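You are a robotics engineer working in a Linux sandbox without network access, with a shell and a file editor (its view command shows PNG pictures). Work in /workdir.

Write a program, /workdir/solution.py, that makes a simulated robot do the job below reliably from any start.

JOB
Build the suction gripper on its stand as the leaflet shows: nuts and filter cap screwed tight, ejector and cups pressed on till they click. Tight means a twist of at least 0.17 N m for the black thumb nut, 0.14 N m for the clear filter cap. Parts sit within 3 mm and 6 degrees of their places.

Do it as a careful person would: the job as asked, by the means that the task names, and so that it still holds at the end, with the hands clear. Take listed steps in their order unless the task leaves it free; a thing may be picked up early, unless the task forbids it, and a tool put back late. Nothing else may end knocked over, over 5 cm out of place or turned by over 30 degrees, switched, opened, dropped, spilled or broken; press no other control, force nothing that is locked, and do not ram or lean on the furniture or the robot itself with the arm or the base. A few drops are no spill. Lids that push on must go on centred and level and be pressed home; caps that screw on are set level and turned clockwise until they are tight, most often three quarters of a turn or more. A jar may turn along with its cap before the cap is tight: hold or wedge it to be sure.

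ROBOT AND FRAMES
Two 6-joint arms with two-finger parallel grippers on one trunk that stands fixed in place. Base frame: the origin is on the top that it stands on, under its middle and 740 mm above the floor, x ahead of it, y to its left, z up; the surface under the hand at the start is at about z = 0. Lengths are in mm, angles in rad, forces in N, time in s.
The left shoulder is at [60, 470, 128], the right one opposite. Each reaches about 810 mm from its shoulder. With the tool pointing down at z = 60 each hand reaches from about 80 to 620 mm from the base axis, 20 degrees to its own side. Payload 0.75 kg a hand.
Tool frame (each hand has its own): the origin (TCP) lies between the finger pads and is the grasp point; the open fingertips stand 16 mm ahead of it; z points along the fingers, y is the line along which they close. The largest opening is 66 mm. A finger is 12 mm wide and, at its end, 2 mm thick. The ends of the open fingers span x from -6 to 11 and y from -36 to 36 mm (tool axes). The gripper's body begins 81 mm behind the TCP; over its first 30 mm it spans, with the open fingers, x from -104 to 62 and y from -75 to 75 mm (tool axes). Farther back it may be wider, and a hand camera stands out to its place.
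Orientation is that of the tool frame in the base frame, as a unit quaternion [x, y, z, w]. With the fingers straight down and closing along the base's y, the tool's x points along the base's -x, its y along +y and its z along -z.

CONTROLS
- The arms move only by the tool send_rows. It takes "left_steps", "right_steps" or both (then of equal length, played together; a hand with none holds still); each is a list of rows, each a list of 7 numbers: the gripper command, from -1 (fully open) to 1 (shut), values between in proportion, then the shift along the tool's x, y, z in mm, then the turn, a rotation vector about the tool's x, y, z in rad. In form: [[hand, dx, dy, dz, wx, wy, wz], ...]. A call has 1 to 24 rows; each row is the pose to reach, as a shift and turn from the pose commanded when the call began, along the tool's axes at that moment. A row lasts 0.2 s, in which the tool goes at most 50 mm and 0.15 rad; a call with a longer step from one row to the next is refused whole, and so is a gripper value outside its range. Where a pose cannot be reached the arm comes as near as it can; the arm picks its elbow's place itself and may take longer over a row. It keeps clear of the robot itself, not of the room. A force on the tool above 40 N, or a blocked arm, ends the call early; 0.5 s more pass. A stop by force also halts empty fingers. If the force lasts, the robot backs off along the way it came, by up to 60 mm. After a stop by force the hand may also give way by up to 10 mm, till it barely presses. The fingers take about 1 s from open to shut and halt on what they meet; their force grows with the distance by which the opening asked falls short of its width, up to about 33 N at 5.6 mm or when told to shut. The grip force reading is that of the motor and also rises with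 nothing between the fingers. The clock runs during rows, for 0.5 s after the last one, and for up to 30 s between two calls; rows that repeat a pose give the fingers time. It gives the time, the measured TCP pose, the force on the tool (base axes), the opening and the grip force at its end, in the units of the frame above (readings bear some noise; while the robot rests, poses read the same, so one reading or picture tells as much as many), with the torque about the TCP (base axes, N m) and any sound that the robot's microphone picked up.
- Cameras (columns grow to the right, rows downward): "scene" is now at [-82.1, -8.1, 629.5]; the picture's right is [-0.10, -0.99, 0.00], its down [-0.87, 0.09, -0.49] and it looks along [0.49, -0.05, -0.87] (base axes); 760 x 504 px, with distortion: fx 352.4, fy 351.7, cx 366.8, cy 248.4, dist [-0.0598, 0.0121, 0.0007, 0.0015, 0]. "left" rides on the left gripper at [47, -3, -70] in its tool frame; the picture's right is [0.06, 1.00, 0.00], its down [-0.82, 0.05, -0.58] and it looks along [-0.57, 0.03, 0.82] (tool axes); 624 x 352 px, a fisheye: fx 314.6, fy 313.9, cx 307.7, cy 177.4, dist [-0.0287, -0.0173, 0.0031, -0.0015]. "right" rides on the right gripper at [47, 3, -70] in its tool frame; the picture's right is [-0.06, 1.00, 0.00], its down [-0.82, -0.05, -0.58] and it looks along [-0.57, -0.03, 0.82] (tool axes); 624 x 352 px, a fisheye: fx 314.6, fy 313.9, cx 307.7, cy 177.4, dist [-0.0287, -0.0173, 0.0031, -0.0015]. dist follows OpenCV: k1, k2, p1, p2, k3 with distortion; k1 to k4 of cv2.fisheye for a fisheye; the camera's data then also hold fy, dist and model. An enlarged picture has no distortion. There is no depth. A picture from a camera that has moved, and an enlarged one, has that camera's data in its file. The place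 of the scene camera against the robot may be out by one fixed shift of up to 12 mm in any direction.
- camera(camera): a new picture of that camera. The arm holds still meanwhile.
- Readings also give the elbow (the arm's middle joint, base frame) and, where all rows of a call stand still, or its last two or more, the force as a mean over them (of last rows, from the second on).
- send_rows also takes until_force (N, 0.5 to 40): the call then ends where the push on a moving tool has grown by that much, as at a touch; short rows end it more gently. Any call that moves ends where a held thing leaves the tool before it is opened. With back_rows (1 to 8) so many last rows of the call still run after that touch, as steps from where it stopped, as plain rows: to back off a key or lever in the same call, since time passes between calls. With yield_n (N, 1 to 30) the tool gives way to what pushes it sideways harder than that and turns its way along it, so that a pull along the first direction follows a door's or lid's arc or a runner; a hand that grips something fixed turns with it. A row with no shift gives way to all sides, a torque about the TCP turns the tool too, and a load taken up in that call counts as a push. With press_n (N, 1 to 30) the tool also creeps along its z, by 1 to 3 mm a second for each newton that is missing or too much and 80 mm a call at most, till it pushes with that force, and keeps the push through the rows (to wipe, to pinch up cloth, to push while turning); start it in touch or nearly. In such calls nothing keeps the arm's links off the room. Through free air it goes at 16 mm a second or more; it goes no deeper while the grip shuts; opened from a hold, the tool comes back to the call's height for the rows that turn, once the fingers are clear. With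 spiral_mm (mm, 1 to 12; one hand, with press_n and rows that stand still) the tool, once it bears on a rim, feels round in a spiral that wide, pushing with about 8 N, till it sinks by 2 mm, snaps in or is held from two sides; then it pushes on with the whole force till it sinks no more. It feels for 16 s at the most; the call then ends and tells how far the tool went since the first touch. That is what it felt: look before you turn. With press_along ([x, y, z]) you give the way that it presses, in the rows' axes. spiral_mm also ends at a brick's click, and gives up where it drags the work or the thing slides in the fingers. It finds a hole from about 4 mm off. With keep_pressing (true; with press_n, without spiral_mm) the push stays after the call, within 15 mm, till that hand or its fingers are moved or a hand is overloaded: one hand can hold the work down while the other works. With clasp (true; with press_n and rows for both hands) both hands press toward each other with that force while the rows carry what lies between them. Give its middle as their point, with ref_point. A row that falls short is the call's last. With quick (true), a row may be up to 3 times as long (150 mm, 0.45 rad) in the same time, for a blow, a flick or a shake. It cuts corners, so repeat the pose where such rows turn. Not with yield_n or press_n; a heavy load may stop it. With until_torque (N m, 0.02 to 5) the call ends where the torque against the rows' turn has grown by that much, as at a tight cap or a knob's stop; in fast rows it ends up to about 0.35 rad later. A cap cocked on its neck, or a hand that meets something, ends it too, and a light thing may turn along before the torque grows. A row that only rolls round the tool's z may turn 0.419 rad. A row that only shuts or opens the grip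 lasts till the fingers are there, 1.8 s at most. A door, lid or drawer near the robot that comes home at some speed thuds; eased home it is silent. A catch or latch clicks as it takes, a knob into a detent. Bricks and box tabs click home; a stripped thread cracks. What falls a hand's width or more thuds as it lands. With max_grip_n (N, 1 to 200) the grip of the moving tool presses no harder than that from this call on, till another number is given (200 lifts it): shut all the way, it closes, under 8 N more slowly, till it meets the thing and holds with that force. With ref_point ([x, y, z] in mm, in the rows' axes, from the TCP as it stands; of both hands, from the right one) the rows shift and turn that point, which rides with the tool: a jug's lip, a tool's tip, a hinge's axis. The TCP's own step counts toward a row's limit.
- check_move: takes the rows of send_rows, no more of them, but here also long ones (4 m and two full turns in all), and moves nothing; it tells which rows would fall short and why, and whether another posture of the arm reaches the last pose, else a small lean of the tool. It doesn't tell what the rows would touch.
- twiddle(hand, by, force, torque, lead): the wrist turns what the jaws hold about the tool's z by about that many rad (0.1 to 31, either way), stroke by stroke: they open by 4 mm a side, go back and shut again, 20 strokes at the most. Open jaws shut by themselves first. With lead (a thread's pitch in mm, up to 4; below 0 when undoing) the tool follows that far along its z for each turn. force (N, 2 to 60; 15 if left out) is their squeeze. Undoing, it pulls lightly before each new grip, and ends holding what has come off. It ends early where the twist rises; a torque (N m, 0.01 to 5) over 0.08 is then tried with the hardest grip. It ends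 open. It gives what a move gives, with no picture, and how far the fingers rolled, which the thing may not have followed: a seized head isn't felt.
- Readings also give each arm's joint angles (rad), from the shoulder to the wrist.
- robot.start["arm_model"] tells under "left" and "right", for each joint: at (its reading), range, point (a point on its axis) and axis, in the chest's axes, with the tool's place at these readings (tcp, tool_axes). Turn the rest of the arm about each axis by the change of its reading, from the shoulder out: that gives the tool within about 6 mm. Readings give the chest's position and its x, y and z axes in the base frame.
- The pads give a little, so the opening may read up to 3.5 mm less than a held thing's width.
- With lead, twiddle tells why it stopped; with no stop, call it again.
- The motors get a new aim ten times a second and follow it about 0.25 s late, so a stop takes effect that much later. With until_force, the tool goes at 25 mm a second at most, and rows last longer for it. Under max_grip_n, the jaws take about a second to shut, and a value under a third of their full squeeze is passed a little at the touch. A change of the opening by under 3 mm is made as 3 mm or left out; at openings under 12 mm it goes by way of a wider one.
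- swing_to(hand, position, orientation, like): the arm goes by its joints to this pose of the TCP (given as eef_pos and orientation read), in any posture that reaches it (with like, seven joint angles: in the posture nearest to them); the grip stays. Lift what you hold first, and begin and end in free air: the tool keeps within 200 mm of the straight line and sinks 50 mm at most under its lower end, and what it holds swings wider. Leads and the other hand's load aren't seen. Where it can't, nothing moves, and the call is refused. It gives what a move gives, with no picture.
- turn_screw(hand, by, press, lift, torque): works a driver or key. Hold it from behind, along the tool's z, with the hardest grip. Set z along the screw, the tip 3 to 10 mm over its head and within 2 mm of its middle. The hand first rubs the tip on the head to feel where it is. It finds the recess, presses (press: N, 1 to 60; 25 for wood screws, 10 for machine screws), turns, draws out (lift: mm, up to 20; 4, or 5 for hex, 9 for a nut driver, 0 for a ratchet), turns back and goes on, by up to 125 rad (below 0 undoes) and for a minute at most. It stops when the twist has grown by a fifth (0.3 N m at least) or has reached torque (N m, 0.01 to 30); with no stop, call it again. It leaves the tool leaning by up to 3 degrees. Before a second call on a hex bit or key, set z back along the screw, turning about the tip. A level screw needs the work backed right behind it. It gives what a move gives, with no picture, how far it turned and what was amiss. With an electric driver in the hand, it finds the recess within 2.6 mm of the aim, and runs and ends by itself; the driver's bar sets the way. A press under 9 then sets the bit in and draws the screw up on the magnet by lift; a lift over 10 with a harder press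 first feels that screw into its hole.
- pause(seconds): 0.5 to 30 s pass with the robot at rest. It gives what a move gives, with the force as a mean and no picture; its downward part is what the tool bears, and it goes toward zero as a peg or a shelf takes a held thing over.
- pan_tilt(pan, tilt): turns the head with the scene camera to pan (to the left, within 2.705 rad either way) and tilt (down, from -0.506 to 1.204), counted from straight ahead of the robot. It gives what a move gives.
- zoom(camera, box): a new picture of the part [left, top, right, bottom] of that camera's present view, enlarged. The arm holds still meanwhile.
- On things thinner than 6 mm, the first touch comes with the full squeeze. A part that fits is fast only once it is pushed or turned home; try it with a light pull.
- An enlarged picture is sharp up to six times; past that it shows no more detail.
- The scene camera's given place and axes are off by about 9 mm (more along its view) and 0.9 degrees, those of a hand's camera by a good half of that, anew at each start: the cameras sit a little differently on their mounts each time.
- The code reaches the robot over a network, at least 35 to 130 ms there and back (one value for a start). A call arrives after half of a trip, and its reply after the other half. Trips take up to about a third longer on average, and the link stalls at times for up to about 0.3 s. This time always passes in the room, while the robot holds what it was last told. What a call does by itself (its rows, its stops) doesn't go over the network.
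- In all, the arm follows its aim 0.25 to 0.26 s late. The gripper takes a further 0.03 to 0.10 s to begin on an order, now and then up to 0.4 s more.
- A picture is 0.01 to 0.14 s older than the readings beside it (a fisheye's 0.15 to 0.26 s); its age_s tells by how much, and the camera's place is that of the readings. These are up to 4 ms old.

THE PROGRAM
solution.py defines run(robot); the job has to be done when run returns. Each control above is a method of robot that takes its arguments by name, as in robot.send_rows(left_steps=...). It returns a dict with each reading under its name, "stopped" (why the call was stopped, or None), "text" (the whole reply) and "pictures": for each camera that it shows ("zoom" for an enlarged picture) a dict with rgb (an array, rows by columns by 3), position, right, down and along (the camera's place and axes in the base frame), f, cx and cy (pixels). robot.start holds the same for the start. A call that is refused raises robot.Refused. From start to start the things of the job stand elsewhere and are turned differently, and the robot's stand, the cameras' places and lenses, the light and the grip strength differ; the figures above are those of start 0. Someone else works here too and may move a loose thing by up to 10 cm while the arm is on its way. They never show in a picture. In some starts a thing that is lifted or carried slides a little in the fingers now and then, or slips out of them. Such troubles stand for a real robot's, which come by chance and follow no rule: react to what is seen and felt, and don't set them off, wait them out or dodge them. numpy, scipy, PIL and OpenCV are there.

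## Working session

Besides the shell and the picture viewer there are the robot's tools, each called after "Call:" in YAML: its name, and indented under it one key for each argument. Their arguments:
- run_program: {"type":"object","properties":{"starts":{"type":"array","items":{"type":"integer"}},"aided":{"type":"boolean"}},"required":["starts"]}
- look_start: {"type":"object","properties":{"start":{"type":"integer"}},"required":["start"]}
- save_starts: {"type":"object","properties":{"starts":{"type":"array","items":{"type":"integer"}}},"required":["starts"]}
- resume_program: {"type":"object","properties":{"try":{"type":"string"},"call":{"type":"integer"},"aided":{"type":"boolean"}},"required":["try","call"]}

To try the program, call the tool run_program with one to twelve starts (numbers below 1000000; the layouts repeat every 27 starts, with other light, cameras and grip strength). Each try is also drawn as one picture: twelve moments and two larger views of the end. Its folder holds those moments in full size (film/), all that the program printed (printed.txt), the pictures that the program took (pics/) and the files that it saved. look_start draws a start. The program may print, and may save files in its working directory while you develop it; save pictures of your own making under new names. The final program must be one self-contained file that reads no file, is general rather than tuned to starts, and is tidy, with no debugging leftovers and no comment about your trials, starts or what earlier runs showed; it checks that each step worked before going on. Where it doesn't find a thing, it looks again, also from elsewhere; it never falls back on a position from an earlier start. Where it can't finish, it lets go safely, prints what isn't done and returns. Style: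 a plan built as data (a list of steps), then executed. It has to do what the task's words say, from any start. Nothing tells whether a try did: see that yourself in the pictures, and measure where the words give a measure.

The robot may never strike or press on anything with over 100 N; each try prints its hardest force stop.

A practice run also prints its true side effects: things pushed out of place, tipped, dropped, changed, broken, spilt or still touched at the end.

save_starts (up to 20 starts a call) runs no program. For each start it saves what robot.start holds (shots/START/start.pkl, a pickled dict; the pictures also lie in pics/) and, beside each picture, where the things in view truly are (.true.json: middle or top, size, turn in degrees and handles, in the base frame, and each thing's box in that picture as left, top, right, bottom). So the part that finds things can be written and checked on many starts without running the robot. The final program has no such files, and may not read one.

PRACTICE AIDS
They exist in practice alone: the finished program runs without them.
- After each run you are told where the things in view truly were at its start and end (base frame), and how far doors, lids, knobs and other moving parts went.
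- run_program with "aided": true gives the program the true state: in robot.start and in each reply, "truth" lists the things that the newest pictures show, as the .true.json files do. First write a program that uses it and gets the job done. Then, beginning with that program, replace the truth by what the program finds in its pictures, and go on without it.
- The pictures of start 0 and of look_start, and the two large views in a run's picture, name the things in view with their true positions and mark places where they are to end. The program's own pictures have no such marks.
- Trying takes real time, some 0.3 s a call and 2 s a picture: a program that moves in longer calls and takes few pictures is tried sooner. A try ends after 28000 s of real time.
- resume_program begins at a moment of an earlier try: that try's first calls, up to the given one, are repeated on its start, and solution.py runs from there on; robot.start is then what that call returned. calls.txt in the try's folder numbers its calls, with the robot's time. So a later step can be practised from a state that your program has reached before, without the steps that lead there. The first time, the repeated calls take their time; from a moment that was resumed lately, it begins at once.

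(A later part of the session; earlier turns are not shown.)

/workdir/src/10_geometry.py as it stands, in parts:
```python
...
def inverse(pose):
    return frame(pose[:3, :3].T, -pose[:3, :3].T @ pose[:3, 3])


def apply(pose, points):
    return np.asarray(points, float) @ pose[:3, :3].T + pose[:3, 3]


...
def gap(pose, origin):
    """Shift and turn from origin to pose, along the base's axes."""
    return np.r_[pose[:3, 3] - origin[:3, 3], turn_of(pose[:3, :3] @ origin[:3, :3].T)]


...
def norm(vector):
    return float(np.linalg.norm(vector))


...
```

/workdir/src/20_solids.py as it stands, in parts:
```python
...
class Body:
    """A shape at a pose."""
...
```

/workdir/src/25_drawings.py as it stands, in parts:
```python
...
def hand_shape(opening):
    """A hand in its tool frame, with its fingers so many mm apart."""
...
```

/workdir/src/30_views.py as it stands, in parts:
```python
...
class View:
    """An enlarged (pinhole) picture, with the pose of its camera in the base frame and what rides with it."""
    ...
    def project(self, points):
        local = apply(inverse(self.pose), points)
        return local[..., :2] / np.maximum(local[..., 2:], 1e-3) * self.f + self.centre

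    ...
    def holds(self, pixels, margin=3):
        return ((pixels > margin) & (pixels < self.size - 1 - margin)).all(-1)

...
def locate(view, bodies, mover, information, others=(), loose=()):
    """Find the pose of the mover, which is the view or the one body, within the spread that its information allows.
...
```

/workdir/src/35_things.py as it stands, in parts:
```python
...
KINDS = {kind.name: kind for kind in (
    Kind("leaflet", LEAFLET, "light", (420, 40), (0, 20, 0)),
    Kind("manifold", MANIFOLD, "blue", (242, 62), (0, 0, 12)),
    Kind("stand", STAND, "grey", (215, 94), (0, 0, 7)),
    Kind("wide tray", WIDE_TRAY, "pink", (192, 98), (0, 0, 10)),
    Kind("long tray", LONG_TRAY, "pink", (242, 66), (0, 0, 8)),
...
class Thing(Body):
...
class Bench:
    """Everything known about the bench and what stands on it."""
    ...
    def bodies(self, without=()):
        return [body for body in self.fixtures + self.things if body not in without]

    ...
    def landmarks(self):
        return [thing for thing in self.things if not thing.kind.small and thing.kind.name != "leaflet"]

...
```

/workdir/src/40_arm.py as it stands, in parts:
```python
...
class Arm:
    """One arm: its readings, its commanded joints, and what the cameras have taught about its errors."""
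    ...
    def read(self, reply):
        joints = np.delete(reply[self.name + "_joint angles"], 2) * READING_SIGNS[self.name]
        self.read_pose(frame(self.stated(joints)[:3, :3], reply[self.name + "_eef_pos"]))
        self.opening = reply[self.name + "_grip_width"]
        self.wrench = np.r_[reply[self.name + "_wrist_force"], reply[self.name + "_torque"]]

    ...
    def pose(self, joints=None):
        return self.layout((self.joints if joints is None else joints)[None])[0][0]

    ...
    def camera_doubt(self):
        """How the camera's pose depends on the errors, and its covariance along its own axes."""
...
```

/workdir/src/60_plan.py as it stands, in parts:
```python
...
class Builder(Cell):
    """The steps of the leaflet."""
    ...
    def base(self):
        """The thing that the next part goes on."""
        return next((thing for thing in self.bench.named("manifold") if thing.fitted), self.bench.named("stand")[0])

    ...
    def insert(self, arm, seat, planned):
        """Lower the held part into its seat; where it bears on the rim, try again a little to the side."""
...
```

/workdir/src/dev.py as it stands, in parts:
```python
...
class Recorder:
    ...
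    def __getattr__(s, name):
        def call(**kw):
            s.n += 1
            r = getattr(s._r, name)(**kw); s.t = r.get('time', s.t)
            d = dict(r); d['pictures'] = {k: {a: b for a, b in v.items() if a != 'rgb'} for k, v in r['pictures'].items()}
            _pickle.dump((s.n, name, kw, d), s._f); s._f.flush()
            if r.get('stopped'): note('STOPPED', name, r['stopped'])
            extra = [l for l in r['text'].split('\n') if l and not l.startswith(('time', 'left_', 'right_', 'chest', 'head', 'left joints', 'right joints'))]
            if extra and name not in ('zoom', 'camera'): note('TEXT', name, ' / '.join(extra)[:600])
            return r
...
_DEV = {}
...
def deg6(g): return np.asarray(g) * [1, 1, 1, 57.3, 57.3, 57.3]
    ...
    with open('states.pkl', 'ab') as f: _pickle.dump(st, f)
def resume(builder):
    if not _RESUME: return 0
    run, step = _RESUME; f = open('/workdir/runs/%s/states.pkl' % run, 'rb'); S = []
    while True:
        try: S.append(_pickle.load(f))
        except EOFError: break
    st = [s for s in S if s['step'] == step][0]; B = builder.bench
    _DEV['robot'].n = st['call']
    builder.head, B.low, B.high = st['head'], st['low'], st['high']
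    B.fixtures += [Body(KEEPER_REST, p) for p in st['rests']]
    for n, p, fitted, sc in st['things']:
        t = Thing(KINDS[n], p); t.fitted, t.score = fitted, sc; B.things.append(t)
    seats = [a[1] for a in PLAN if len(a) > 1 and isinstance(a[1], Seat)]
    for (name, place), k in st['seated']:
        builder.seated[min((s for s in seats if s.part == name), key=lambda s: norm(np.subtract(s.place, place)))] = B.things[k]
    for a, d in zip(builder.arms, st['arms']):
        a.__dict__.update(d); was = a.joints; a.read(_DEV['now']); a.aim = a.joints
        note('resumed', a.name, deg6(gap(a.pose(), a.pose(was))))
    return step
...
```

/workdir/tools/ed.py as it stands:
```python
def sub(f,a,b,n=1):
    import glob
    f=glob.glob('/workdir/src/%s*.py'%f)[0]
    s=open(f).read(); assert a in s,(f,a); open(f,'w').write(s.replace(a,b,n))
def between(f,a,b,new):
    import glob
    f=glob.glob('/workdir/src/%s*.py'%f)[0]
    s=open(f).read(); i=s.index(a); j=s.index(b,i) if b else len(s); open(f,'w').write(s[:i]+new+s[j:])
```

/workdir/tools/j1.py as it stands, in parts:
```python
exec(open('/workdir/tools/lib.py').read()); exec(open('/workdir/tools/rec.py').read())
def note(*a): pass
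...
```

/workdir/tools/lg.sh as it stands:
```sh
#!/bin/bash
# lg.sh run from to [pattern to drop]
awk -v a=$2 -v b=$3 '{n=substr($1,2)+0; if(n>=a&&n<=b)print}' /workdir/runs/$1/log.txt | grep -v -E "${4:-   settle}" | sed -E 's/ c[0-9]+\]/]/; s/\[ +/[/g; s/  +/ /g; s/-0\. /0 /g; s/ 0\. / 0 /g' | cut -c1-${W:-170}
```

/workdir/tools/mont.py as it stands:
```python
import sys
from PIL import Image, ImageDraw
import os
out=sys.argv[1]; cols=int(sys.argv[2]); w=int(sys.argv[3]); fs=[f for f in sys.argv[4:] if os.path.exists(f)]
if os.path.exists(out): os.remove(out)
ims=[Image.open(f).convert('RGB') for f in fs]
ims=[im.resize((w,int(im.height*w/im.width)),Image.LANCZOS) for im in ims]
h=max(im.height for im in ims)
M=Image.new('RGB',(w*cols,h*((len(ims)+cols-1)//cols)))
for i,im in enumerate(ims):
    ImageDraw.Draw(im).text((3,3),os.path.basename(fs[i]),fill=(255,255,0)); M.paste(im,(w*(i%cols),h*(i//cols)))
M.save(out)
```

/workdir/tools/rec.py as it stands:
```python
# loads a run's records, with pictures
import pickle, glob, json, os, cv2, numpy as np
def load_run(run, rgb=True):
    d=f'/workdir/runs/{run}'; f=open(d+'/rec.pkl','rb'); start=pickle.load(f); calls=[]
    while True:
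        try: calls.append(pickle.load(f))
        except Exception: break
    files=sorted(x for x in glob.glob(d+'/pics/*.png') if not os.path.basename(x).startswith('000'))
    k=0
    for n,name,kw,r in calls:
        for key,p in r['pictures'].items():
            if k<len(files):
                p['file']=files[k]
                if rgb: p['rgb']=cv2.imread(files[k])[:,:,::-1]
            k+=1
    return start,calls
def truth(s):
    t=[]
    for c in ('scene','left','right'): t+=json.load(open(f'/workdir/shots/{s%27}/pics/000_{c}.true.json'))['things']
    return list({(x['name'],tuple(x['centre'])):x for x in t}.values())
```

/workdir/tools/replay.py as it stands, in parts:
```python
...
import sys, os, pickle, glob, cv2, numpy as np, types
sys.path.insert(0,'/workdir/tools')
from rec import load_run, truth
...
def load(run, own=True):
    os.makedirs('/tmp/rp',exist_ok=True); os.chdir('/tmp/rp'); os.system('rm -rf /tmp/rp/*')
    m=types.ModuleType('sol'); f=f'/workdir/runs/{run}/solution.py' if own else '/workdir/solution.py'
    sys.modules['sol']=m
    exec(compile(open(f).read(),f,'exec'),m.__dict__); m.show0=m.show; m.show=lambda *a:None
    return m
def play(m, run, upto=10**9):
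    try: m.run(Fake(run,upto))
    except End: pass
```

```bash
cd /workdir; cat >> src/dev.py <<'E'
def _snapshot(builder, arm):
    B = builder.bench
    return dict(call=_DEV['robot'].n, arm=arm.name, head=builder.head, low=B.low, high=B.high, rests=[b.pose for b in B.fixtures[3:]],
                things=[(t.kind.name, t.pose, t.fitted, t.score) for t in B.things], held=B.things.index(arm.part) if arm.part in B.things else None,
                arms=[{k: v for k, v in a.__dict__.items() if k not in ('robot', 'part')} for a in builder.arms])
_look = Arm.look
def _look_and_dump(arm, trim):
    view = _look(arm, trim)
    if 'builder' in _DEV:
        with open('looks.pkl', 'ab') as f: _pickle.dump(_snapshot(_DEV['builder'], arm), f)
    return view
Arm.look = _look_and_dump
def true(thing, base=None):
    """the true middle less the believed one (against the base's, if given), and the true tilt"""
    T = _DEV['robot'].truth or []
    def near(t):
        c = [x for x in T if t.kind.name in x['name'].split() and 'holder' not in x['name'] and not (t.kind.name == 'filter' and 'cap' in x['name'])]
        return min(c, key=lambda x: norm(x['centre'] - t.middle)) if c else None
    x = near(thing)
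    if x is None: return ''
    d = x['centre'] - thing.middle
    if base is not None:
        b = near(base) or _DEV.get(base.kind.name)
        if b is None: return ''
        _DEV[base.kind.name] = b; d = d - (b['centre'] - base.middle) * [1, 1, 0]
    return 'TRUE%+.1f,%+.1f,%+.1f/t%d~%d' % (*d, x['tilt'], np.degrees(np.arccos(np.clip(thing.pose[2, 2], -1, 1))))
E
python3 - <<'E'
exec(open('/workdir/tools/ed.py').read())
s=open('/workdir/src/dev.py').read()
s=s.replace("r = getattr(s._r, name)(**kw); s.t = r.get('time', s.t)","r = getattr(s._r, name)(**kw); s.t = r.get('time', s.t); s.truth = r.get('truth', s.truth)")
s=s.replace("def resume(builder):\n","def resume(builder):\n    _DEV['builder'] = builder\n")
open('/workdir/src/dev.py','w').write(s)
E
cat > tools/scene.py <<'E'
# rebuilds (builder, arm, view) with the present code from a run's looks.pkl
import sys, os, pickle, glob, cv2, numpy as np, types
sys.path.insert(0,'/workdir/tools')
from rec import load_run
def code():
    m=types.ModuleType('sol'); sys.modules['sol']=m
    for f in sorted(glob.glob('/workdir/src/[0-9][0-9]_*.py'))+['/workdir/src/dev.py']:
        m._RESUME=None; exec(compile(open(f).read(),f,'exec'),m.__dict__)
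    os.makedirs('/tmp/rp',exist_ok=True); os.chdir('/tmp/rp')
    m.show0=m.show; m.show=lambda *a:None; m.LOG=[]; m.note=lambda *a:m.LOG.append(' '.join(('%.2f'%x if isinstance(x,(float,np.floating)) else str(x)) for x in a))
    return m
def pickles(path):
    f=open(path,'rb'); L=[]
    while True:
        try: L.append(pickle.load(f))
        except Exception: return L
class Run:
    def __init__(s,m,run):
        s.m=m; s.start,calls=load_run(run,False); s.calls={c[0]:c for c in calls}
        s.looks={l['call']:l for l in pickles(f'/workdir/runs/{run}/looks.pkl')}
    def at(s,n):
        m=s.m; st=s.looks[n]; b=m.Builder.__new__(m.Builder); B=b.bench=m.Bench(); b.head=st['head']; b.failures=[]; b.seated={}
        B.low,B.high=st['low'],st['high']; B.fixtures+=[m.Body(m.KEEPER_REST,p) for p in st['rests']]
        for name,p,fitted,sc in st['things']:
            t=m.Thing(m.KINDS[name],p); t.fitted,t.score=fitted,sc; B.things.append(t)
        b.arms=[]
        for d in st['arms']:
            a=m.Arm.__new__(m.Arm); a.__dict__.update(d); a.part=None; b.arms.append(a)
        arm=[a for a in b.arms if a.name==st['arm']][0]
        if st['held'] is not None: arm.part=B.things[st['held']]
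        reply=s.calls[n][3]; p=dict(reply['pictures']['zoom']); p['rgb']=cv2.imread(p['file'])[:,:,::-1]
        view=m.View(p,arm.pose()@arm.mount,arm.balance); view.riders=[m.Body(m.hand_shape(round(arm.opening)),m.inverse(arm.mount))]
        m._DEV['robot']=types.SimpleNamespace(n=n,t=0,truth=reply.get('truth'))
        return b,arm,view
E
cat > tools/mklooks.py <<'E'
import sys; sys.path.insert(0,'/workdir/tools')
import replay, os
src=open('/workdir/src/dev.py').read(); add=src[src.index('def _snapshot'):src.index('def true(')]
for run in sys.argv[1:]:
    m=replay.load(run); exec(add,m.__dict__); r0=m.resume
    def res(b): m._DEV['builder']=b; return r0(b)
    m.resume=res; replay.play(m,run); os.system(f'cp /tmp/rp/looks.pkl /workdir/runs/{run}/'); print(run,os.popen('tail -n 2 /tmp/rp/log.txt').read())
E
time python3 tools/mklooks.py 028_start5 020_start0
```

```text
put: the filter isn't where it was
put: the right arm fell short: None
diverged at 401 zoom send_rows
028_start5 [399 682s c1]   move right cost 0.75 [ 380. -400.  250.] [  69.1  -85.7 -203.7    1.2   -0.    29.8]
[399 682s c1] TROUBLE the right arm fell short: None

put: the manifold doesn't go into its seat
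put: the plunger isn't where it was
diverged at 297 zoom send_rows
020_start0 [291 449s c49]  plan left inf [260. 193.   7.] final w 9.60 tilts [85, 180]
[293 458s c50] TEXT send_rows left hand out of reach, approached as far as the arm can: row 11 (row 11: joint 6 at its end (1 is at the shoulder); short by 6.0 mm and 0.175 rad)

real	0m49.872s
user	0m48.636s
sys	0m1.103s
```

```bash
cd /workdir; ls runs/028_start5/pics | head -8; ls runs/028_start5/pics | tail -3;  python3 - <<'E'
import sys; sys.path.insert(0,'tools')
from rec import load_run
s,c=load_run('028_start5',False)
print(sum(len(x[3]['pictures']) for x in c), [(x[0],x[1],list(x[3]['pictures'])) for x in c[:6]], list(s['pictures']))
E
ls runs/028_start5/pics/*.png | wc -l; ls runs/020_start0/pics | head -12
```

```text
442_zoom.json
442_zoom.png
444_zoom.json
444_zoom.png
448_zoom.json
448_zoom.png
450_zoom.json
450_zoom.png
909_zoom.png
913_zoom.json
913_zoom.png
185 [(396, 'send_rows', []), (397, 'zoom', ['zoom']), (398, 'send_rows', []), (399, 'send_rows', []), (400, 'send_rows', []), (401, 'zoom', ['zoom'])] ['zoom']
186
000_left.json
000_left.png
000_right.json
000_right.png
000_scene.json
000_scene.png
005_zoom.json
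005_zoom.png
006_zoom.json
006_zoom.png
007_zoom.json
007_zoom.png
```

```bash
cd /workdir; python3 - <<'E'
s=open('tools/rec.py').read()
s=s.replace("""    files=sorted(x for x in glob.glob(d+'/pics/*.png') if not os.path.basename(x).startswith('000'))
""","""    files=sorted((x for x in glob.glob(d+'/pics/*.png') if not os.path.basename(x).startswith('000')),key=lambda x:int(os.path.basename(x).split('_')[0]))
    if 'zoom' in start['pictures']: files=files[1:]
""")
open('tools/rec.py','w').write(s)
E
time python3 tools/mklooks.py 028_start5
```

```text
put: the cup isn't where it was
put: the cup slipped out of the fingers
put: the cup isn't seen in the fingers
028_start5 [853 1408s c59]   refind cup [0.83] [-0.8  0.7  0.3 -0.6 -0.7 -0. ]
[853 1408s c59]   seated [-0.6  0.5  1.4 -0.6 -0.7 -0. ]

real	0m58.790s
user	0m58.117s
sys	0m0.817s
```

```bash
cd /workdir; cat > tools/v1.py <<'E'
import sys; sys.path.insert(0,'/workdir/tools')
from scene import *
m=code(); R=Run(m,sys.argv[1]); a,b_=int(sys.argv[2]),int(sys.argv[3])
def loc(b,arm,view,small,scratch):
    others=b.bench.bodies([arm.part]); base=b.base()
    if arm.part: view.riders=[*view.riders,m.Body(arm.part.shape,m.inverse(arm.mount)@arm.hold)]
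    was=arm.fix; arm.fix=np.eye(4); raw=arm.pose()
    if not scratch: arm.fix=was
    view.pose=arm.pose()@arm.mount
    marks=b.bench.landmarks()+[t for t in b.bench.things if t.fitted and t.kind.small and small]
    loose=[x for x in marks if x in others and x is not base and view.holds(view.project(m.apply(x.pose,x.shape.dots)),-60).mean()>0.1]
    r,inf=m.locate(view,[base,*loose],view,np.linalg.inv(arm.camera_doubt()[1]),others,loose)
    return r,m.deg6(m.gap(view.pose@m.inverse(arm.mount),raw))
for n in sorted(R.looks):
    if a<=n<=b_:
        out=[]
        for small,scratch in ((0,0),(0,1),(1,1)):
            r,g=loc(*R.at(n),small,scratch); out.append('%.2f %s'%(r,' '.join('%4.1f'%x for x in g)))
        print(n,' | '.join(out))
E
python3 tools/v1.py 028_start5 447 560
```

```text
447 0.80  1.2  0.8  1.5  0.0  0.1 -0.4 | 0.80  1.2  0.8  1.5  0.0  0.1 -0.4 | 0.75  1.0  0.7  1.7  0.1  0.0 -0.3
451 0.74  0.6  1.0 -0.1 -0.2  0.0 -0.2 | 0.74  0.4  0.8 -0.2 -0.2 -0.0  0.0 | 0.72 -0.2  0.7  0.4  0.3 -0.1  0.1
453 0.73  0.6  1.2  0.5 -0.2 -0.0 -0.2 | 0.73  0.5  1.0  0.6 -0.1 -0.1 -0.1 | 0.70  0.0  1.3  1.1  0.4 -0.1 -0.2
456 0.73 -0.4  1.3 -0.7 -0.3 -0.9 -0.1 | 0.74  0.2  1.2 -0.6 -0.2 -0.9 -0.0 | 0.61 -0.4  1.4  0.2  0.3 -0.8 -0.2
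460 0.73  0.5  1.1 -0.8 -0.1 -0.5 -0.1 | 0.72  0.1  0.4  0.0 -0.1 -0.2 -0.1 | 0.68  0.3  0.3 -0.4  0.2 -0.4  0.2
462 0.76  0.4  1.1 -0.2 -0.2 -0.1 -0.1 | 0.76  0.4  0.9 -0.1 -0.1 -0.1 -0.0 | 0.69  0.1  0.3 -0.1  0.3 -0.1  0.0
464 0.75  0.4  1.1 -0.4 -0.2 -0.0 -0.2 | 0.75  0.4  0.8 -0.3 -0.1 -0.0 -0.0 | 0.68  0.1  0.1 -0.2  0.3 -0.1  0.3
466 0.74  0.4  1.1 -0.7 -0.1 -0.1 -0.4 | 0.75  0.3  0.9 -0.6  0.0 -0.1 -0.3 | 0.68  0.0  0.4 -0.4  0.3 -0.1 -0.0
470 0.82  1.0  1.0  0.0 -0.2  0.1 -0.4 | 0.82  0.8  0.7  0.2 -0.1  0.1 -0.3 | 0.76  0.8  0.7  0.2 -0.1  0.1 -0.3
473 0.80 -0.6 -1.5 -0.5 -0.1 -0.5 -0.1 | 0.80 -0.6 -1.5 -0.5 -0.1 -0.5 -0.1 | 0.79 -0.6 -1.5 -0.5 -0.1 -0.5 -0.1
475 0.53 -1.0 -0.2 -1.5  0.0 -0.0 -0.0 | 0.53 -0.5 -0.2 -1.9 -0.0  0.3  0.0 | 0.53 -0.5 -0.2 -1.9 -0.0  0.3  0.0
477 0.74 -1.0 -1.4 -0.9 -0.1 -0.1  0.1 | 0.72 -1.1 -0.2 -1.2  0.0 -0.1  0.1 | 0.72 -1.1 -0.2 -1.2  0.0 -0.1  0.1
479 0.85 -0.6 -1.2 -1.2 -0.1 -0.2 -0.1 | 0.85 -0.4 -1.2 -1.2 -0.1 -0.2 -0.1 | 0.85 -0.4 -1.2 -1.2 -0.1 -0.2 -0.1
481 0.70 -0.2 -1.5 -0.7  0.0 -0.5 -0.1 | 0.70 -0.0 -1.3 -0.7 -0.1 -0.4  0.0 | 0.70 -0.0 -1.3 -0.7 -0.1 -0.4  0.0
484 0.71 -0.4  0.1 -0.6 -0.1 -0.4 -0.2 | 0.71 -0.4  0.1 -0.6 -0.1 -0.4 -0.2 | 0.69 -0.2  0.4 -1.4 -0.1 -0.3 -0.2
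487 0.79 -0.9  0.4 -1.2  0.2 -0.8 -0.4 | 0.78 -0.7  0.3 -1.2  0.2 -0.6 -0.4 | 0.75 -0.7  0.6 -1.2  0.0 -0.6 -0.4
490 0.87 -2.2 -0.9 -1.0  0.2 -1.6 -0.3 | 0.85  0.3 -0.4 -2.1  0.1 -0.0 -0.1 | 0.82  0.1 -0.5 -1.7  0.0 -0.2 -0.1
493 0.87 -3.7 -0.6 -0.2  0.3 -2.5 -0.4 | 0.86  0.3  0.2 -1.9  0.1  0.0 -0.2 | 0.82 -0.0  0.0 -1.6  0.1 -0.2 -0.2
495 0.85 -4.7 -1.6 -0.1  0.3 -3.2 -0.4 | 0.84  0.3 -0.3 -2.3  0.0  0.0 -0.2 | 0.81  0.1 -0.4 -2.1  0.0 -0.1 -0.2
497 0.80 -4.9 -1.6 -0.8  0.3 -3.2 -0.5 | 0.80 -0.4 -0.3 -2.2 -0.1 -0.4 -0.2 | 0.79 -0.3 -0.0 -2.3  0.0 -0.3 -0.2
501 0.82 -5.5 -1.0  3.6  0.6 -3.8 -0.8 | 0.85  0.3  1.0  0.6  0.2 -0.1  0.1 | 0.82  0.1  0.8  0.9  0.2 -0.3  0.1
503 0.82 -6.6 -2.5  1.9  0.5 -4.5 -1.0 | 0.86  0.1  0.2 -2.2 -0.1 -0.0 -0.1 | 0.81 -0.0  0.1 -2.1 -0.0 -0.2 -0.1
505 0.83 -7.4 -2.6  1.8  0.6 -5.0 -0.6 | 0.83  0.2 -0.1 -1.5 -0.1 -0.1 -0.1 | 0.78  0.1 -0.1 -1.7  0.0 -0.2 -0.1
509 0.79 -9.7 -2.9  2.8  0.6 -6.4 -0.7 | 0.87 -0.1  0.2 -1.4 -0.1 -0.1 -0.2 | 0.81 -0.3 -0.1 -1.1  0.0 -0.3 -0.2
511 0.76 -11.7 -4.1  3.8  0.6 -8.0 -0.7 | 0.83  0.0 -0.3 -2.1 -0.2 -0.3 -0.2 | 0.80 -0.0 -0.6 -1.8 -0.0 -0.3 -0.2
516 0.55 -9.2 -4.1  5.3  0.5 -9.3  0.0 | 0.81  0.2  0.4 -2.5 -0.1  0.0 -0.2 | 0.79  0.1  0.0 -2.2  0.1 -0.0 -0.2
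518 0.55 -10.6 -4.6  5.7  0.4 -9.9 -0.0 | 0.80 -0.2 -0.5 -1.9 -0.1 -0.3 -0.1 | 0.76 -0.2 -0.6 -1.7 -0.1 -0.3 -0.1
522 0.56 -12.4 -4.5  7.2  0.3 -11.3 -0.1 | 0.79  0.0 -0.5 -2.5 -0.2 -0.0 -0.2 | 0.76 -0.1 -0.7 -2.2 -0.1 -0.1 -0.2
525 0.54 -12.2 -5.1  8.8  0.1 -12.9 -0.1 | 0.81  0.2  0.2 -2.7 -0.1  0.1 -0.2 | 0.76  0.2 -0.2 -2.4  0.1  0.1 -0.2
527 0.51 -13.8 -5.2  9.1  0.1 -12.9 -0.2 | 0.78  0.1 -0.3 -2.2 -0.1 -0.2 -0.2 | 0.74  0.1 -0.5 -1.9 -0.0 -0.3 -0.1
531 0.58 -15.1 -5.3 14.4  0.3 -14.6  0.1 | 0.82 -0.3  0.7  0.4  0.2 -0.0  0.1 | 0.76 -0.2  0.3  1.0  0.3 -0.1  0.1
535 0.53 -7.6 -8.4  7.5 -0.1 -14.0 -0.7 | 0.55  4.5 -0.9 -0.8 -0.3 -1.0 -0.7 | 0.41  4.8 -0.9  1.4 -0.7 -1.1 -0.6
540 0.46 -1.9 -5.6  9.8  0.2 -14.3 -0.7 | 0.40  5.1 -1.0 -0.5 -0.3 -0.8 -0.5 | 0.31  5.4 -1.0  1.0 -0.2 -0.9 -0.5
544 0.43  1.6 -5.0 10.7  0.7 -14.6 -0.5 | 0.35  4.7 -1.2 -2.4 -0.3 -0.6 -0.2 | 0.30  5.2 -0.7  0.5  0.1 -0.9 -0.4
546 0.43  1.9 -5.7 10.3  0.7 -14.2 -0.4 | 0.35  4.7  1.5 -2.3  0.2 -0.8 -0.6 | 0.29  4.2 -1.0 -1.4 -0.5 -1.3 -0.2
548 0.48  1.9 -4.1  8.5  0.6 -14.4 -0.9 | 0.33  5.2  0.9 -1.1 -0.1 -0.6 -0.6 | 0.29  5.2 -0.3  0.1  0.1 -0.9 -0.6
550 0.47  2.2 -4.9  7.9  0.6 -13.4 -1.5 | 0.33  4.4  0.5 -2.7 -0.1 -0.9 -0.6 | 0.29  4.8 -1.5 -0.5 -0.4 -1.1 -0.4
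552 0.37 11.0 -3.7 10.6  0.8 -13.6 -1.2 | 0.23  3.3  0.7 -0.7 -0.3 -0.7 -0.4 | 0.24  3.9 -1.9 -0.8  0.1 -0.2  0.0
554 0.39 13.7 -5.1  9.2  0.5 -13.7 -1.3 | 0.20 -0.1 -0.3 -0.2 -0.2 -0.3 -0.5 | 0.15 -0.2 -1.2 -1.0 -0.3  0.0 -0.4
558 0.49 -0.0 -5.9 18.4  0.5 -13.2 -1.3 | 0.44  1.9  0.4 -4.1 -0.0 -0.3 -0.4 | 0.38  3.6 -2.1 -1.2 -0.3 -0.1 -0.5
```

```bash
cd /workdir; tools/lg.sh 020_start0 180 215 "settle|push" ; ls runs/020_start0/dbg | awk -F_ '$1>=190 && $1<=208' | tr '\n' ' '; python3 tools/mont.py /tmp/a.png 3 520 $(ls runs/020_start0/dbg/* | awk -F/ '{n=substr($4,1,4)+0; if(n>=192&&n<=204)print}' | head -6)
```

```text
[180 277s] localise 0.85 ['manifo', 'stand', 'wide t', 'long t', 'keeper'] [2.4 5. 0.4 0.2 -0.4 0 ]
[180 277s] refind plunger [0.57] [0.6 0.2 -0.4 0.1 0 0. ]
[184 284s] refind plunger [0.55] [-0.3 0.3 -0.3 0.2 0.1 0 ]
[188 291s] refind plunger [0.55] [-0.9 1.1 -0.3 0.6 0.4 0 ]
[189 294s] at grip [0.3 0.4 3. -0.5 -0.3 -0.1]
[191 295s] shut 8.40 33.50 [-0.8 0.8 0.6 -0.1 -0.2 -0.1]
[194 298s] measure plunger [0.54, 0.54] [-0.2 0.2 0.8 -0.9 0.1 0 ] [-0.2 0.1 0.9 -0.9 0.1 0 ] 8.60
[195 301s] move left cost 0.81 [312. 102. 119.] [3.7 3. 0 0.1 -0.4 0.4]
[196 301s] localise 0.96 ['manifo', 'stand', 'keeper'] [-0.5 0.2 0.3 0 -0.2 0.1]
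[196 301s] measure plunger [0.53, 0.52] [-0.1 0.5 -0.2 -0.6 0.1 0 ] [0 0.4 -1.1 -1.3 -0.1 0 ] 8.60
[196 301s] line up [4. 2.4 40.9 0.1 -0.7 0 ]
[199 306s] localise 0.98 ['manifo', 'stand', 'keeper'] [-0.4 -0.9 -0.1 0.6 -0.1 -0.1]
[199 306s] measure plunger [0.44, 0.51] [-0.1 0 1.2 -0.9 0.1 0 ] [-3.7 14.1 -8. 13. 2.4 0.1] SLIPPED 8.60
[199 306s] line up [-4. 11.5 14.2 14.1 2.2 0 ]
[201 309s] localise 0.97 ['manifo', 'stand', 'keeper'] [0.6 -0.4 1.1 0 -0.3 0 ]
[201 309s] measure plunger [0.44, 0.44] [-0.5 -0.2 0.8 -0.1 0.6 0 ] [-1.5 4.8 0.6 4.1 2.9 0 ] 8.60
[201 309s] line up [0.2 -1.5 17.7 -0.3 0.5 0 ]
[204 314s] localise 0.97 ['manifo', 'stand', 'keeper'] [-0.5 0 -0.7 0 0. -0.1]
[204 314s] measure plunger [0.49, 0.47] [-0.1 0.1 -0.2 0.3 0.3 0 ] [0. 0.2 -5.3 0.3 0.2 0 ] 8.60
[204 314s] line up [0.1 -0.1 13.9 0.4 -0.1 0 ]
[205 316s] sunk [0.8 -2.3 0.3 -0.3 -0.5 -0.2] [-0.9, 2.9, 7.5]
[206 316s] localise 0.97 ['manifo', 'stand'] [0.1 0 -0.7 -0.1 0 0.1]
[206 316s] measure plunger [0.48, 0.54] [-0.2 0.1 0.6 0.3 0.4 0 ] [0.2 -2.5 -2.4 -2.7 -0.4 0 ] SLIPPED 8.60
[206 316s] seen [1.2 -5.8 -2. -3.5 -1.1 0 ]
[209 320s] localise 0.89 ['manifo', 'stand', 'wide t', 'long t', 'keeper'] [-0.1 1. -0.1 -0.5 0.2 0 ]
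[209 320s] refind plunger [0.25, 0.15] [0. 0 0. 0 0. 0.]
[209 320s] TROUBLE the plunger isn't where it was
[210 325s] move left cost 1.71 [380. 430. 250.] [2.4 2.5 -2.6 0.3 0.1 -0.3]
0190_open.jpg 0192_shut.jpg 0194_held.jpg 0196_held.jpg 0199_held.jpg 0201_held.jpg 0204_held.jpg 0206_held.jpg 
```

View /tmp/a.png

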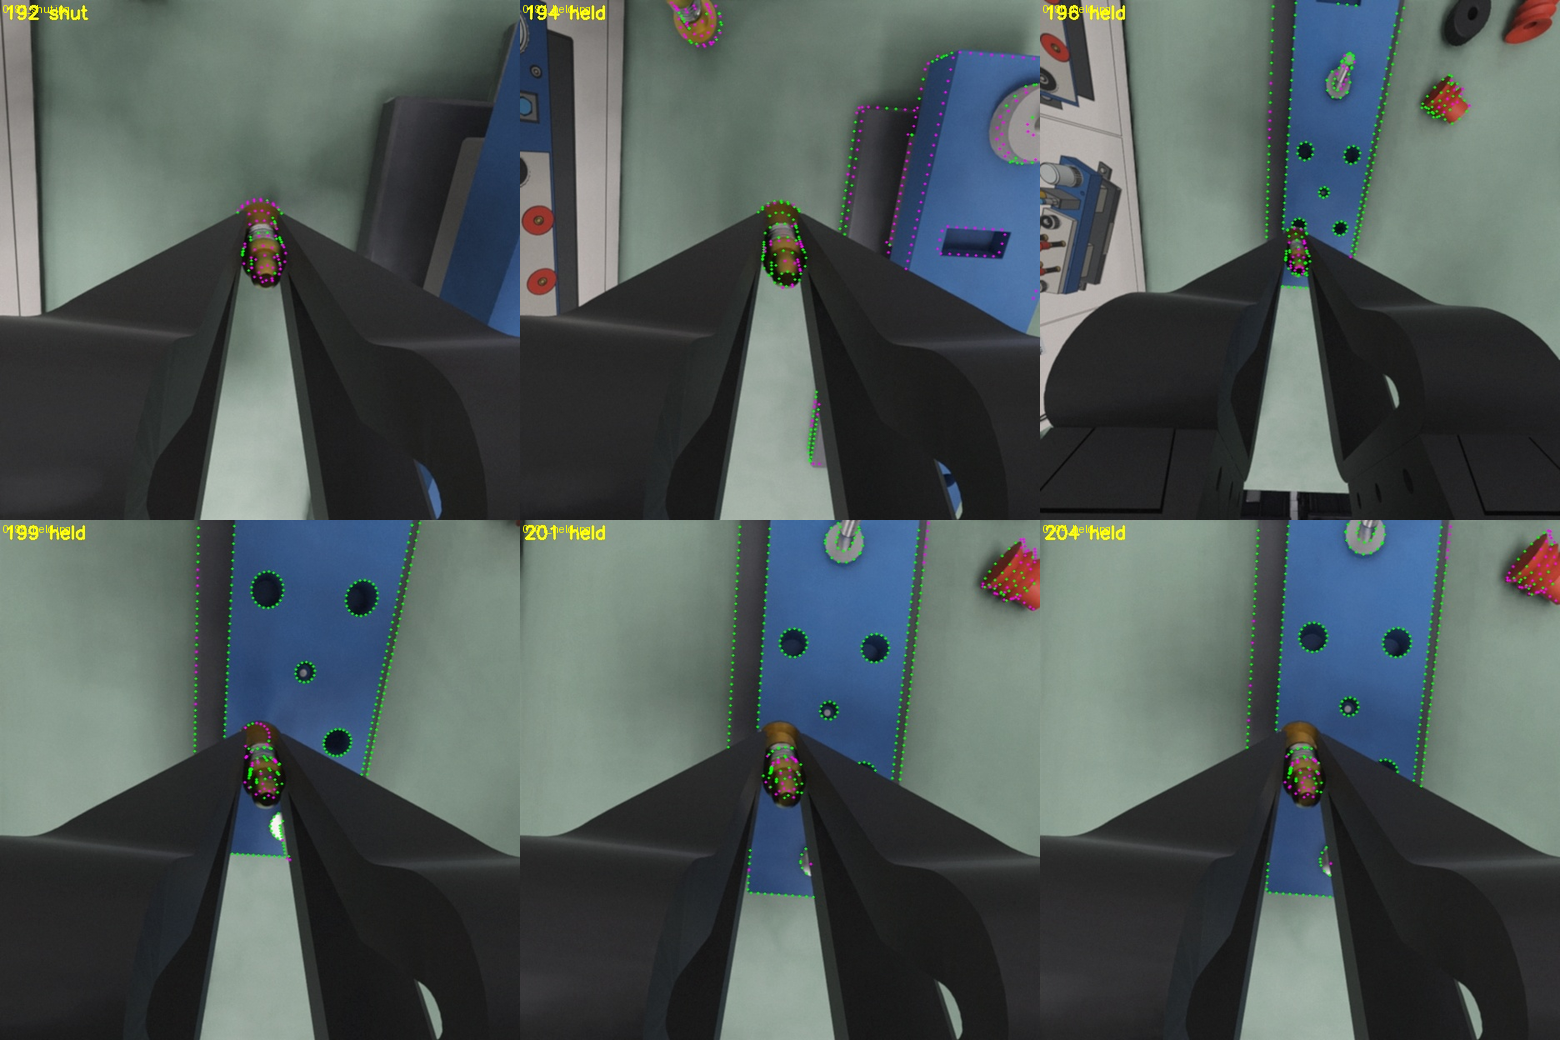

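```bash
cd /workdir; python3 - <<'E'
import sys; sys.path.insert(0,'tools')
from rec import load_run
import cv2, numpy as np
s,c=load_run('020_start0',False); C={x[0]:x for x in c}
ims=[]
for n in (192,194,199,201,204,206):
    p=C[n][3]['pictures']['zoom']; im=cv2.imread(p['file']); print(n,p['f'],im.shape)
    im=cv2.resize(im[215:375,270:360],None,fx=3.5,fy=3.5,interpolation=cv2.INTER_CUBIC); im=np.clip(im*1.5,0,255).astype(np.uint8)
    cv2.putText(im,str(n),(5,20),0,0.7,(0,255,255),2); ims.append(im)
cv2.imwrite('/tmp/a.png',np.hstack(ims))
E
```

```text
192 403.8 (624, 624, 3)
194 403.8 (624, 624, 3)
199 403.8 (624, 624, 3)
201 403.8 (624, 624, 3)
204 403.8 (624, 624, 3)
206 403.8 (624, 624, 3)
```

View /tmp/a.png

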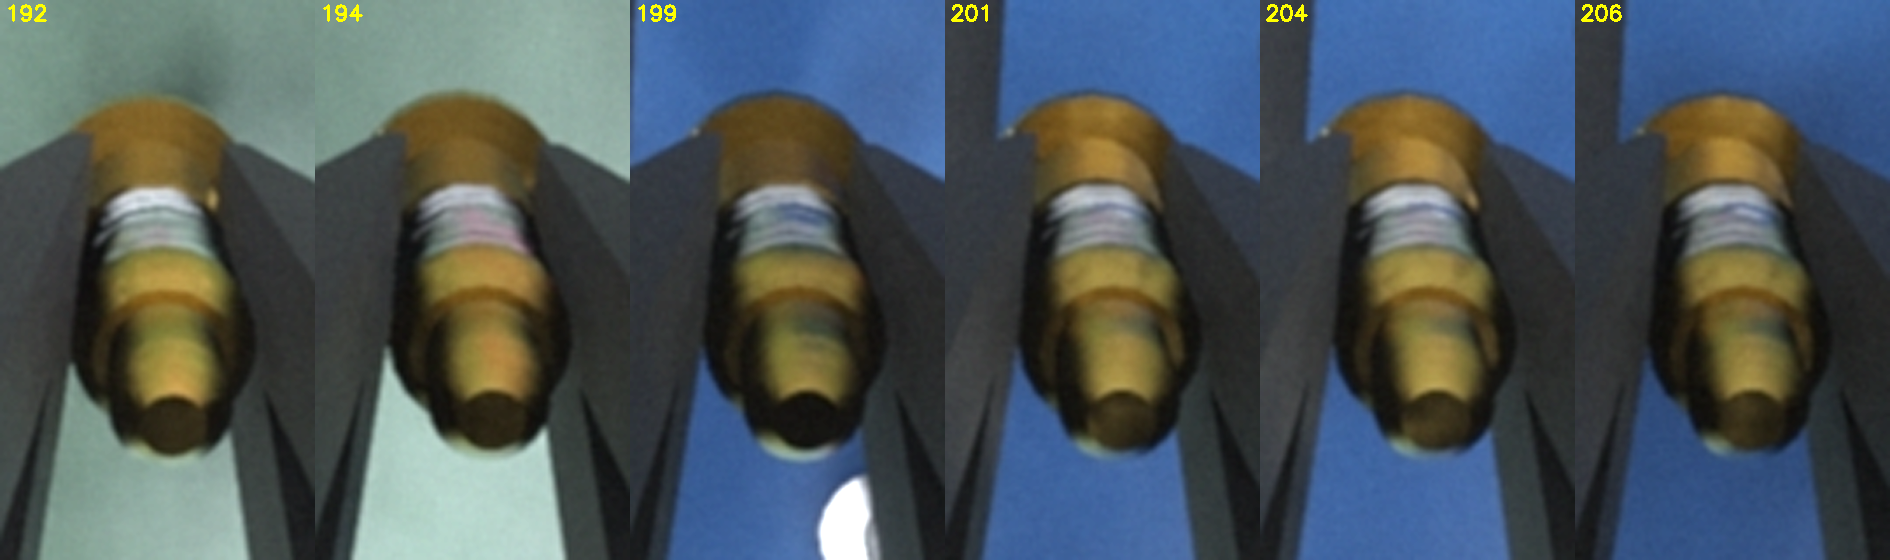

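```bash
cd /workdir; grep -E "SLIPPED|slipped|left the tool" runs/01[4-9]*/log.txt runs/02*/log.txt | sed -E 's/runs\///; s/\/log.txt//; s/ c[0-9]+\]/]/; s/\[ +/[/g; s/  +/ /g' | cut -c1-175
```

```text
017_start3:[140 217s] STOPPED send_rows stopped in row 15 (right hand): the held thing left the tool; the commanded pose is now the measured one
017_start3:[140 217s] TEXT send_rows heard: thud / stopped in row 15 (right hand): the held thing left the tool; the commanded pose is now the measured one
017_start3:<run_path>.Trouble: the right arm fell short: stopped in row 15 (right hand): the held thing left the tool; the commanded pose is now the measured one
018_start3:[231 365s] measure keeper [0.38, 0.87] [-0. -0.6 -2.4 1.2 0.2 0.3] [-0. 0.7 0.7 7.2 1. 0.2] SLIPPED 51.50
019_start3:[239 391s] measure keeper [0.47, 0.84] [0.5 -0.4 -0.1 1.5 0.4 -1.1] [-0.1 0.5 1.5 5.2 1.1 0.3] SLIPPED 51.50
019_start3:[252 414s] measure keeper [0.32, 0.8] [0.1 -0.8 -2.4 0. 0.2 0. ] [-0. 0.4 0.4 6.2 0.2 0.2] SLIPPED 51.50
019_start3:[342 560s] measure keeper [0.62, 0.86] [0.7 2.1 -1. 3.2 0.4 -0.5] [-0. 0.8 0.8 5.4 1.1 0.3] SLIPPED 51.50
019_start3:[412 669s] measure keeper [0.62, 0.85] [0.5 2.6 -0.5 2.9 0.8 -0.7] [-0. 0.9 0.9 5.1 0.8 0.1] SLIPPED 51.50
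019_start3:[431 704s] measure keeper [0.67, 0.82] [-0.2 0.4 -0.2 3.5 0.6 0.5] [-0.1 0.3 0.2 5.5 0.5 0.3] SLIPPED 51.50
019_start3:[520 848s] measure keeper [0.57, 0.88] [0.4 1.7 -1.4 2.2 0.3 -0.4] [-0.1 0.5 0.9 4.9 1. 0.1] SLIPPED 51.30
019_start3:[614 1000s] measure keeper [0.28, 0.86] [0.1 -0.3 -2. 1.2 0.2 0.2] [-0. 0.6 2.5 11.3 1. 0.4] SLIPPED 51.50
019_start3:[631 1035s] measure keeper [0.37, 0.85] [-0.2 -0.9 -1.5 1.7 0.1 0.6] [-0.1 0.5 0.9 6.5 0.5 0.2] SLIPPED 51.50
019_start3:[659 1070s] STOPPED send_rows stopped in row 7 (left hand): the held thing left the tool; the commanded pose is now the measured one
019_start3:[659 1070s] TEXT send_rows stopped in row 7 (left hand): the held thing left the tool; the commanded pose is now the measured one
019_start3:[659 1070s] TROUBLE the keeper slipped out of the fingers
019_start3:[741 1203s] measure keeper [0.5, 0.86] [0.5 0.5 -0. 2.2 0.7 -1.2] [-0. 0.8 1.4 6. 1. 0.3] SLIPPED 51.50
019_start3:[809 1308s] measure keeper [0.57, 0.89] [0.4 0.1 -3.5 2.7 0.9 -0.8] [0. 0.4 -2.4 5.5 0.8 0.2] SLIPPED 51.50
020_start0:[71 109s] measure manifold [0.61, 0.91] [-0.1 -0.1 -5.1 1.9 0.3 -0.2] [0. 0.2 -5.4 3.1 0.2 0.3] SLIPPED 55.70
020_start0:[199 306s] measure plunger [0.44, 0.51] [-0.1 -0. 1.2 -0.9 0.1 -0. ] [-3.7 14.1 -8. 13. 2.4 0.1] SLIPPED 8.60
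020_start0:[206 316s] measure plunger [0.48, 0.54] [-0.2 0.1 0.6 0.3 0.4 -0. ] [0.2 -2.5 -2.4 -2.7 -0.4 -0. ] SLIPPED 8.60
020_start3:[210 353s] measure keeper [0.41, 0.8] [0.2 1.2 0.4 0.1 -0.3 -0.2] [-0.1 -0. 0.5 5.6 0.5 0. ] SLIPPED 51.50
020_start3:[256 422s] STOPPED send_rows stopped in row 6 (left hand): the held thing left the tool; the commanded pose is now the measured one
020_start3:[256 422s] TEXT send_rows stopped in row 6 (left hand): the held thing left the tool; the commanded pose is now the measured one
020_start3:[256 422s] TROUBLE the keeper slipped out of the fingers
020_start5:[178 303s] measure plunger [0.5, 0.57] [0.1 -0.1 1.1 -0. -0.2 0. ] [-0.7 0.1 3.1 0.6 2.9 -0. ] SLIPPED 8.60
020_start5:[284 495s] measure keeper [0.43, 0.69] [-0.6 1.2 -2.3 1.6 0.2 0.9] [-0. 0.6 0.7 4.5 0.9 0.2] SLIPPED 51.50
026_start5:[458 770s] STOPPED send_rows stopped in row 7 (right hand): the held thing left the tool; the commanded pose is now the measured one
026_start5:[458 770s] TEXT send_rows stopped in row 7 (right hand): the held thing left the tool; the commanded pose is now the measured one
026_start5:[458 770s] TROUBLE the cup slipped out of the fingers
026_start5:[489 813s] measure cup [0.49, 0.57] [-0.2 -0.5 -0.7 -0.3 -0.4 0. ] [4.5 0.3 -3.8 -0.7 -8.6 -0. ] SLIPPED 16.40
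026_start5:[495 821s] measure cup [0.51, 0.59] [0. 0.1 0.2 0.3 -0.1 -0. ] [-0.2 0.4 -3.5 1.6 0.6 -0. ] SLIPPED 16.40
028_start5:[484 805s] measure cup [0.5, 0.6] [0.1 -0. -0.9 0.4 -0.2 0. ] [-2.8 3.1 -4.1 6.8 5.2 -0. ] SLIPPED 16.40
028_start5:[493 820s] measure cup [0.73, 0.79] [0.4 -0.2 2.5 -0.2 0.4 0. ] [3.4 -3.3 4.7 -6.1 -5.5 -0.2] SLIPPED 20.00
028_start5:[670 1111s] STOPPED send_rows stopped in row 10 (right hand): the held thing left the tool; the commanded pose is now the measured one
028_start5:[670 1111s] TEXT send_rows stopped in row 10 (right hand): the held thing left the tool; the commanded pose is now the measured one
028_start5:[670 1111s] TROUBLE the cup slipped out of the fingers
028_start5:[695 1143s] measure cup [0.57, 0.66] [0.6 -0.5 -1.5 0.5 -0.5 -0. ] [4.4 0.8 -4.2 2.7 -8.3 -0.1] SLIPPED 16.40
028_start5:[720 1182s] measure cup [0.74, 0.84] [-1.3 0.1 2.7 -0.7 1.9 0. ] [-3.9 -1. 4.4 -3.2 6.8 -0. ] SLIPPED 19.80
028_start5:[740 1221s] measure cup [0.32, 0.4] [-1.6 -0. 1.2 0.7 -0.7 0.1] [-10.7 10.8 -5.8 -3.9 -6.8 0.3] SLIPPED 15.60
028_start5:[810 1340s] measure cup [0.14, 0.6] [1.2 0.1 0.8 0.8 -1.1 0. ] [-15. 8.4 7.6 30.1 47. -2.2] SLIPPED 15.60
```

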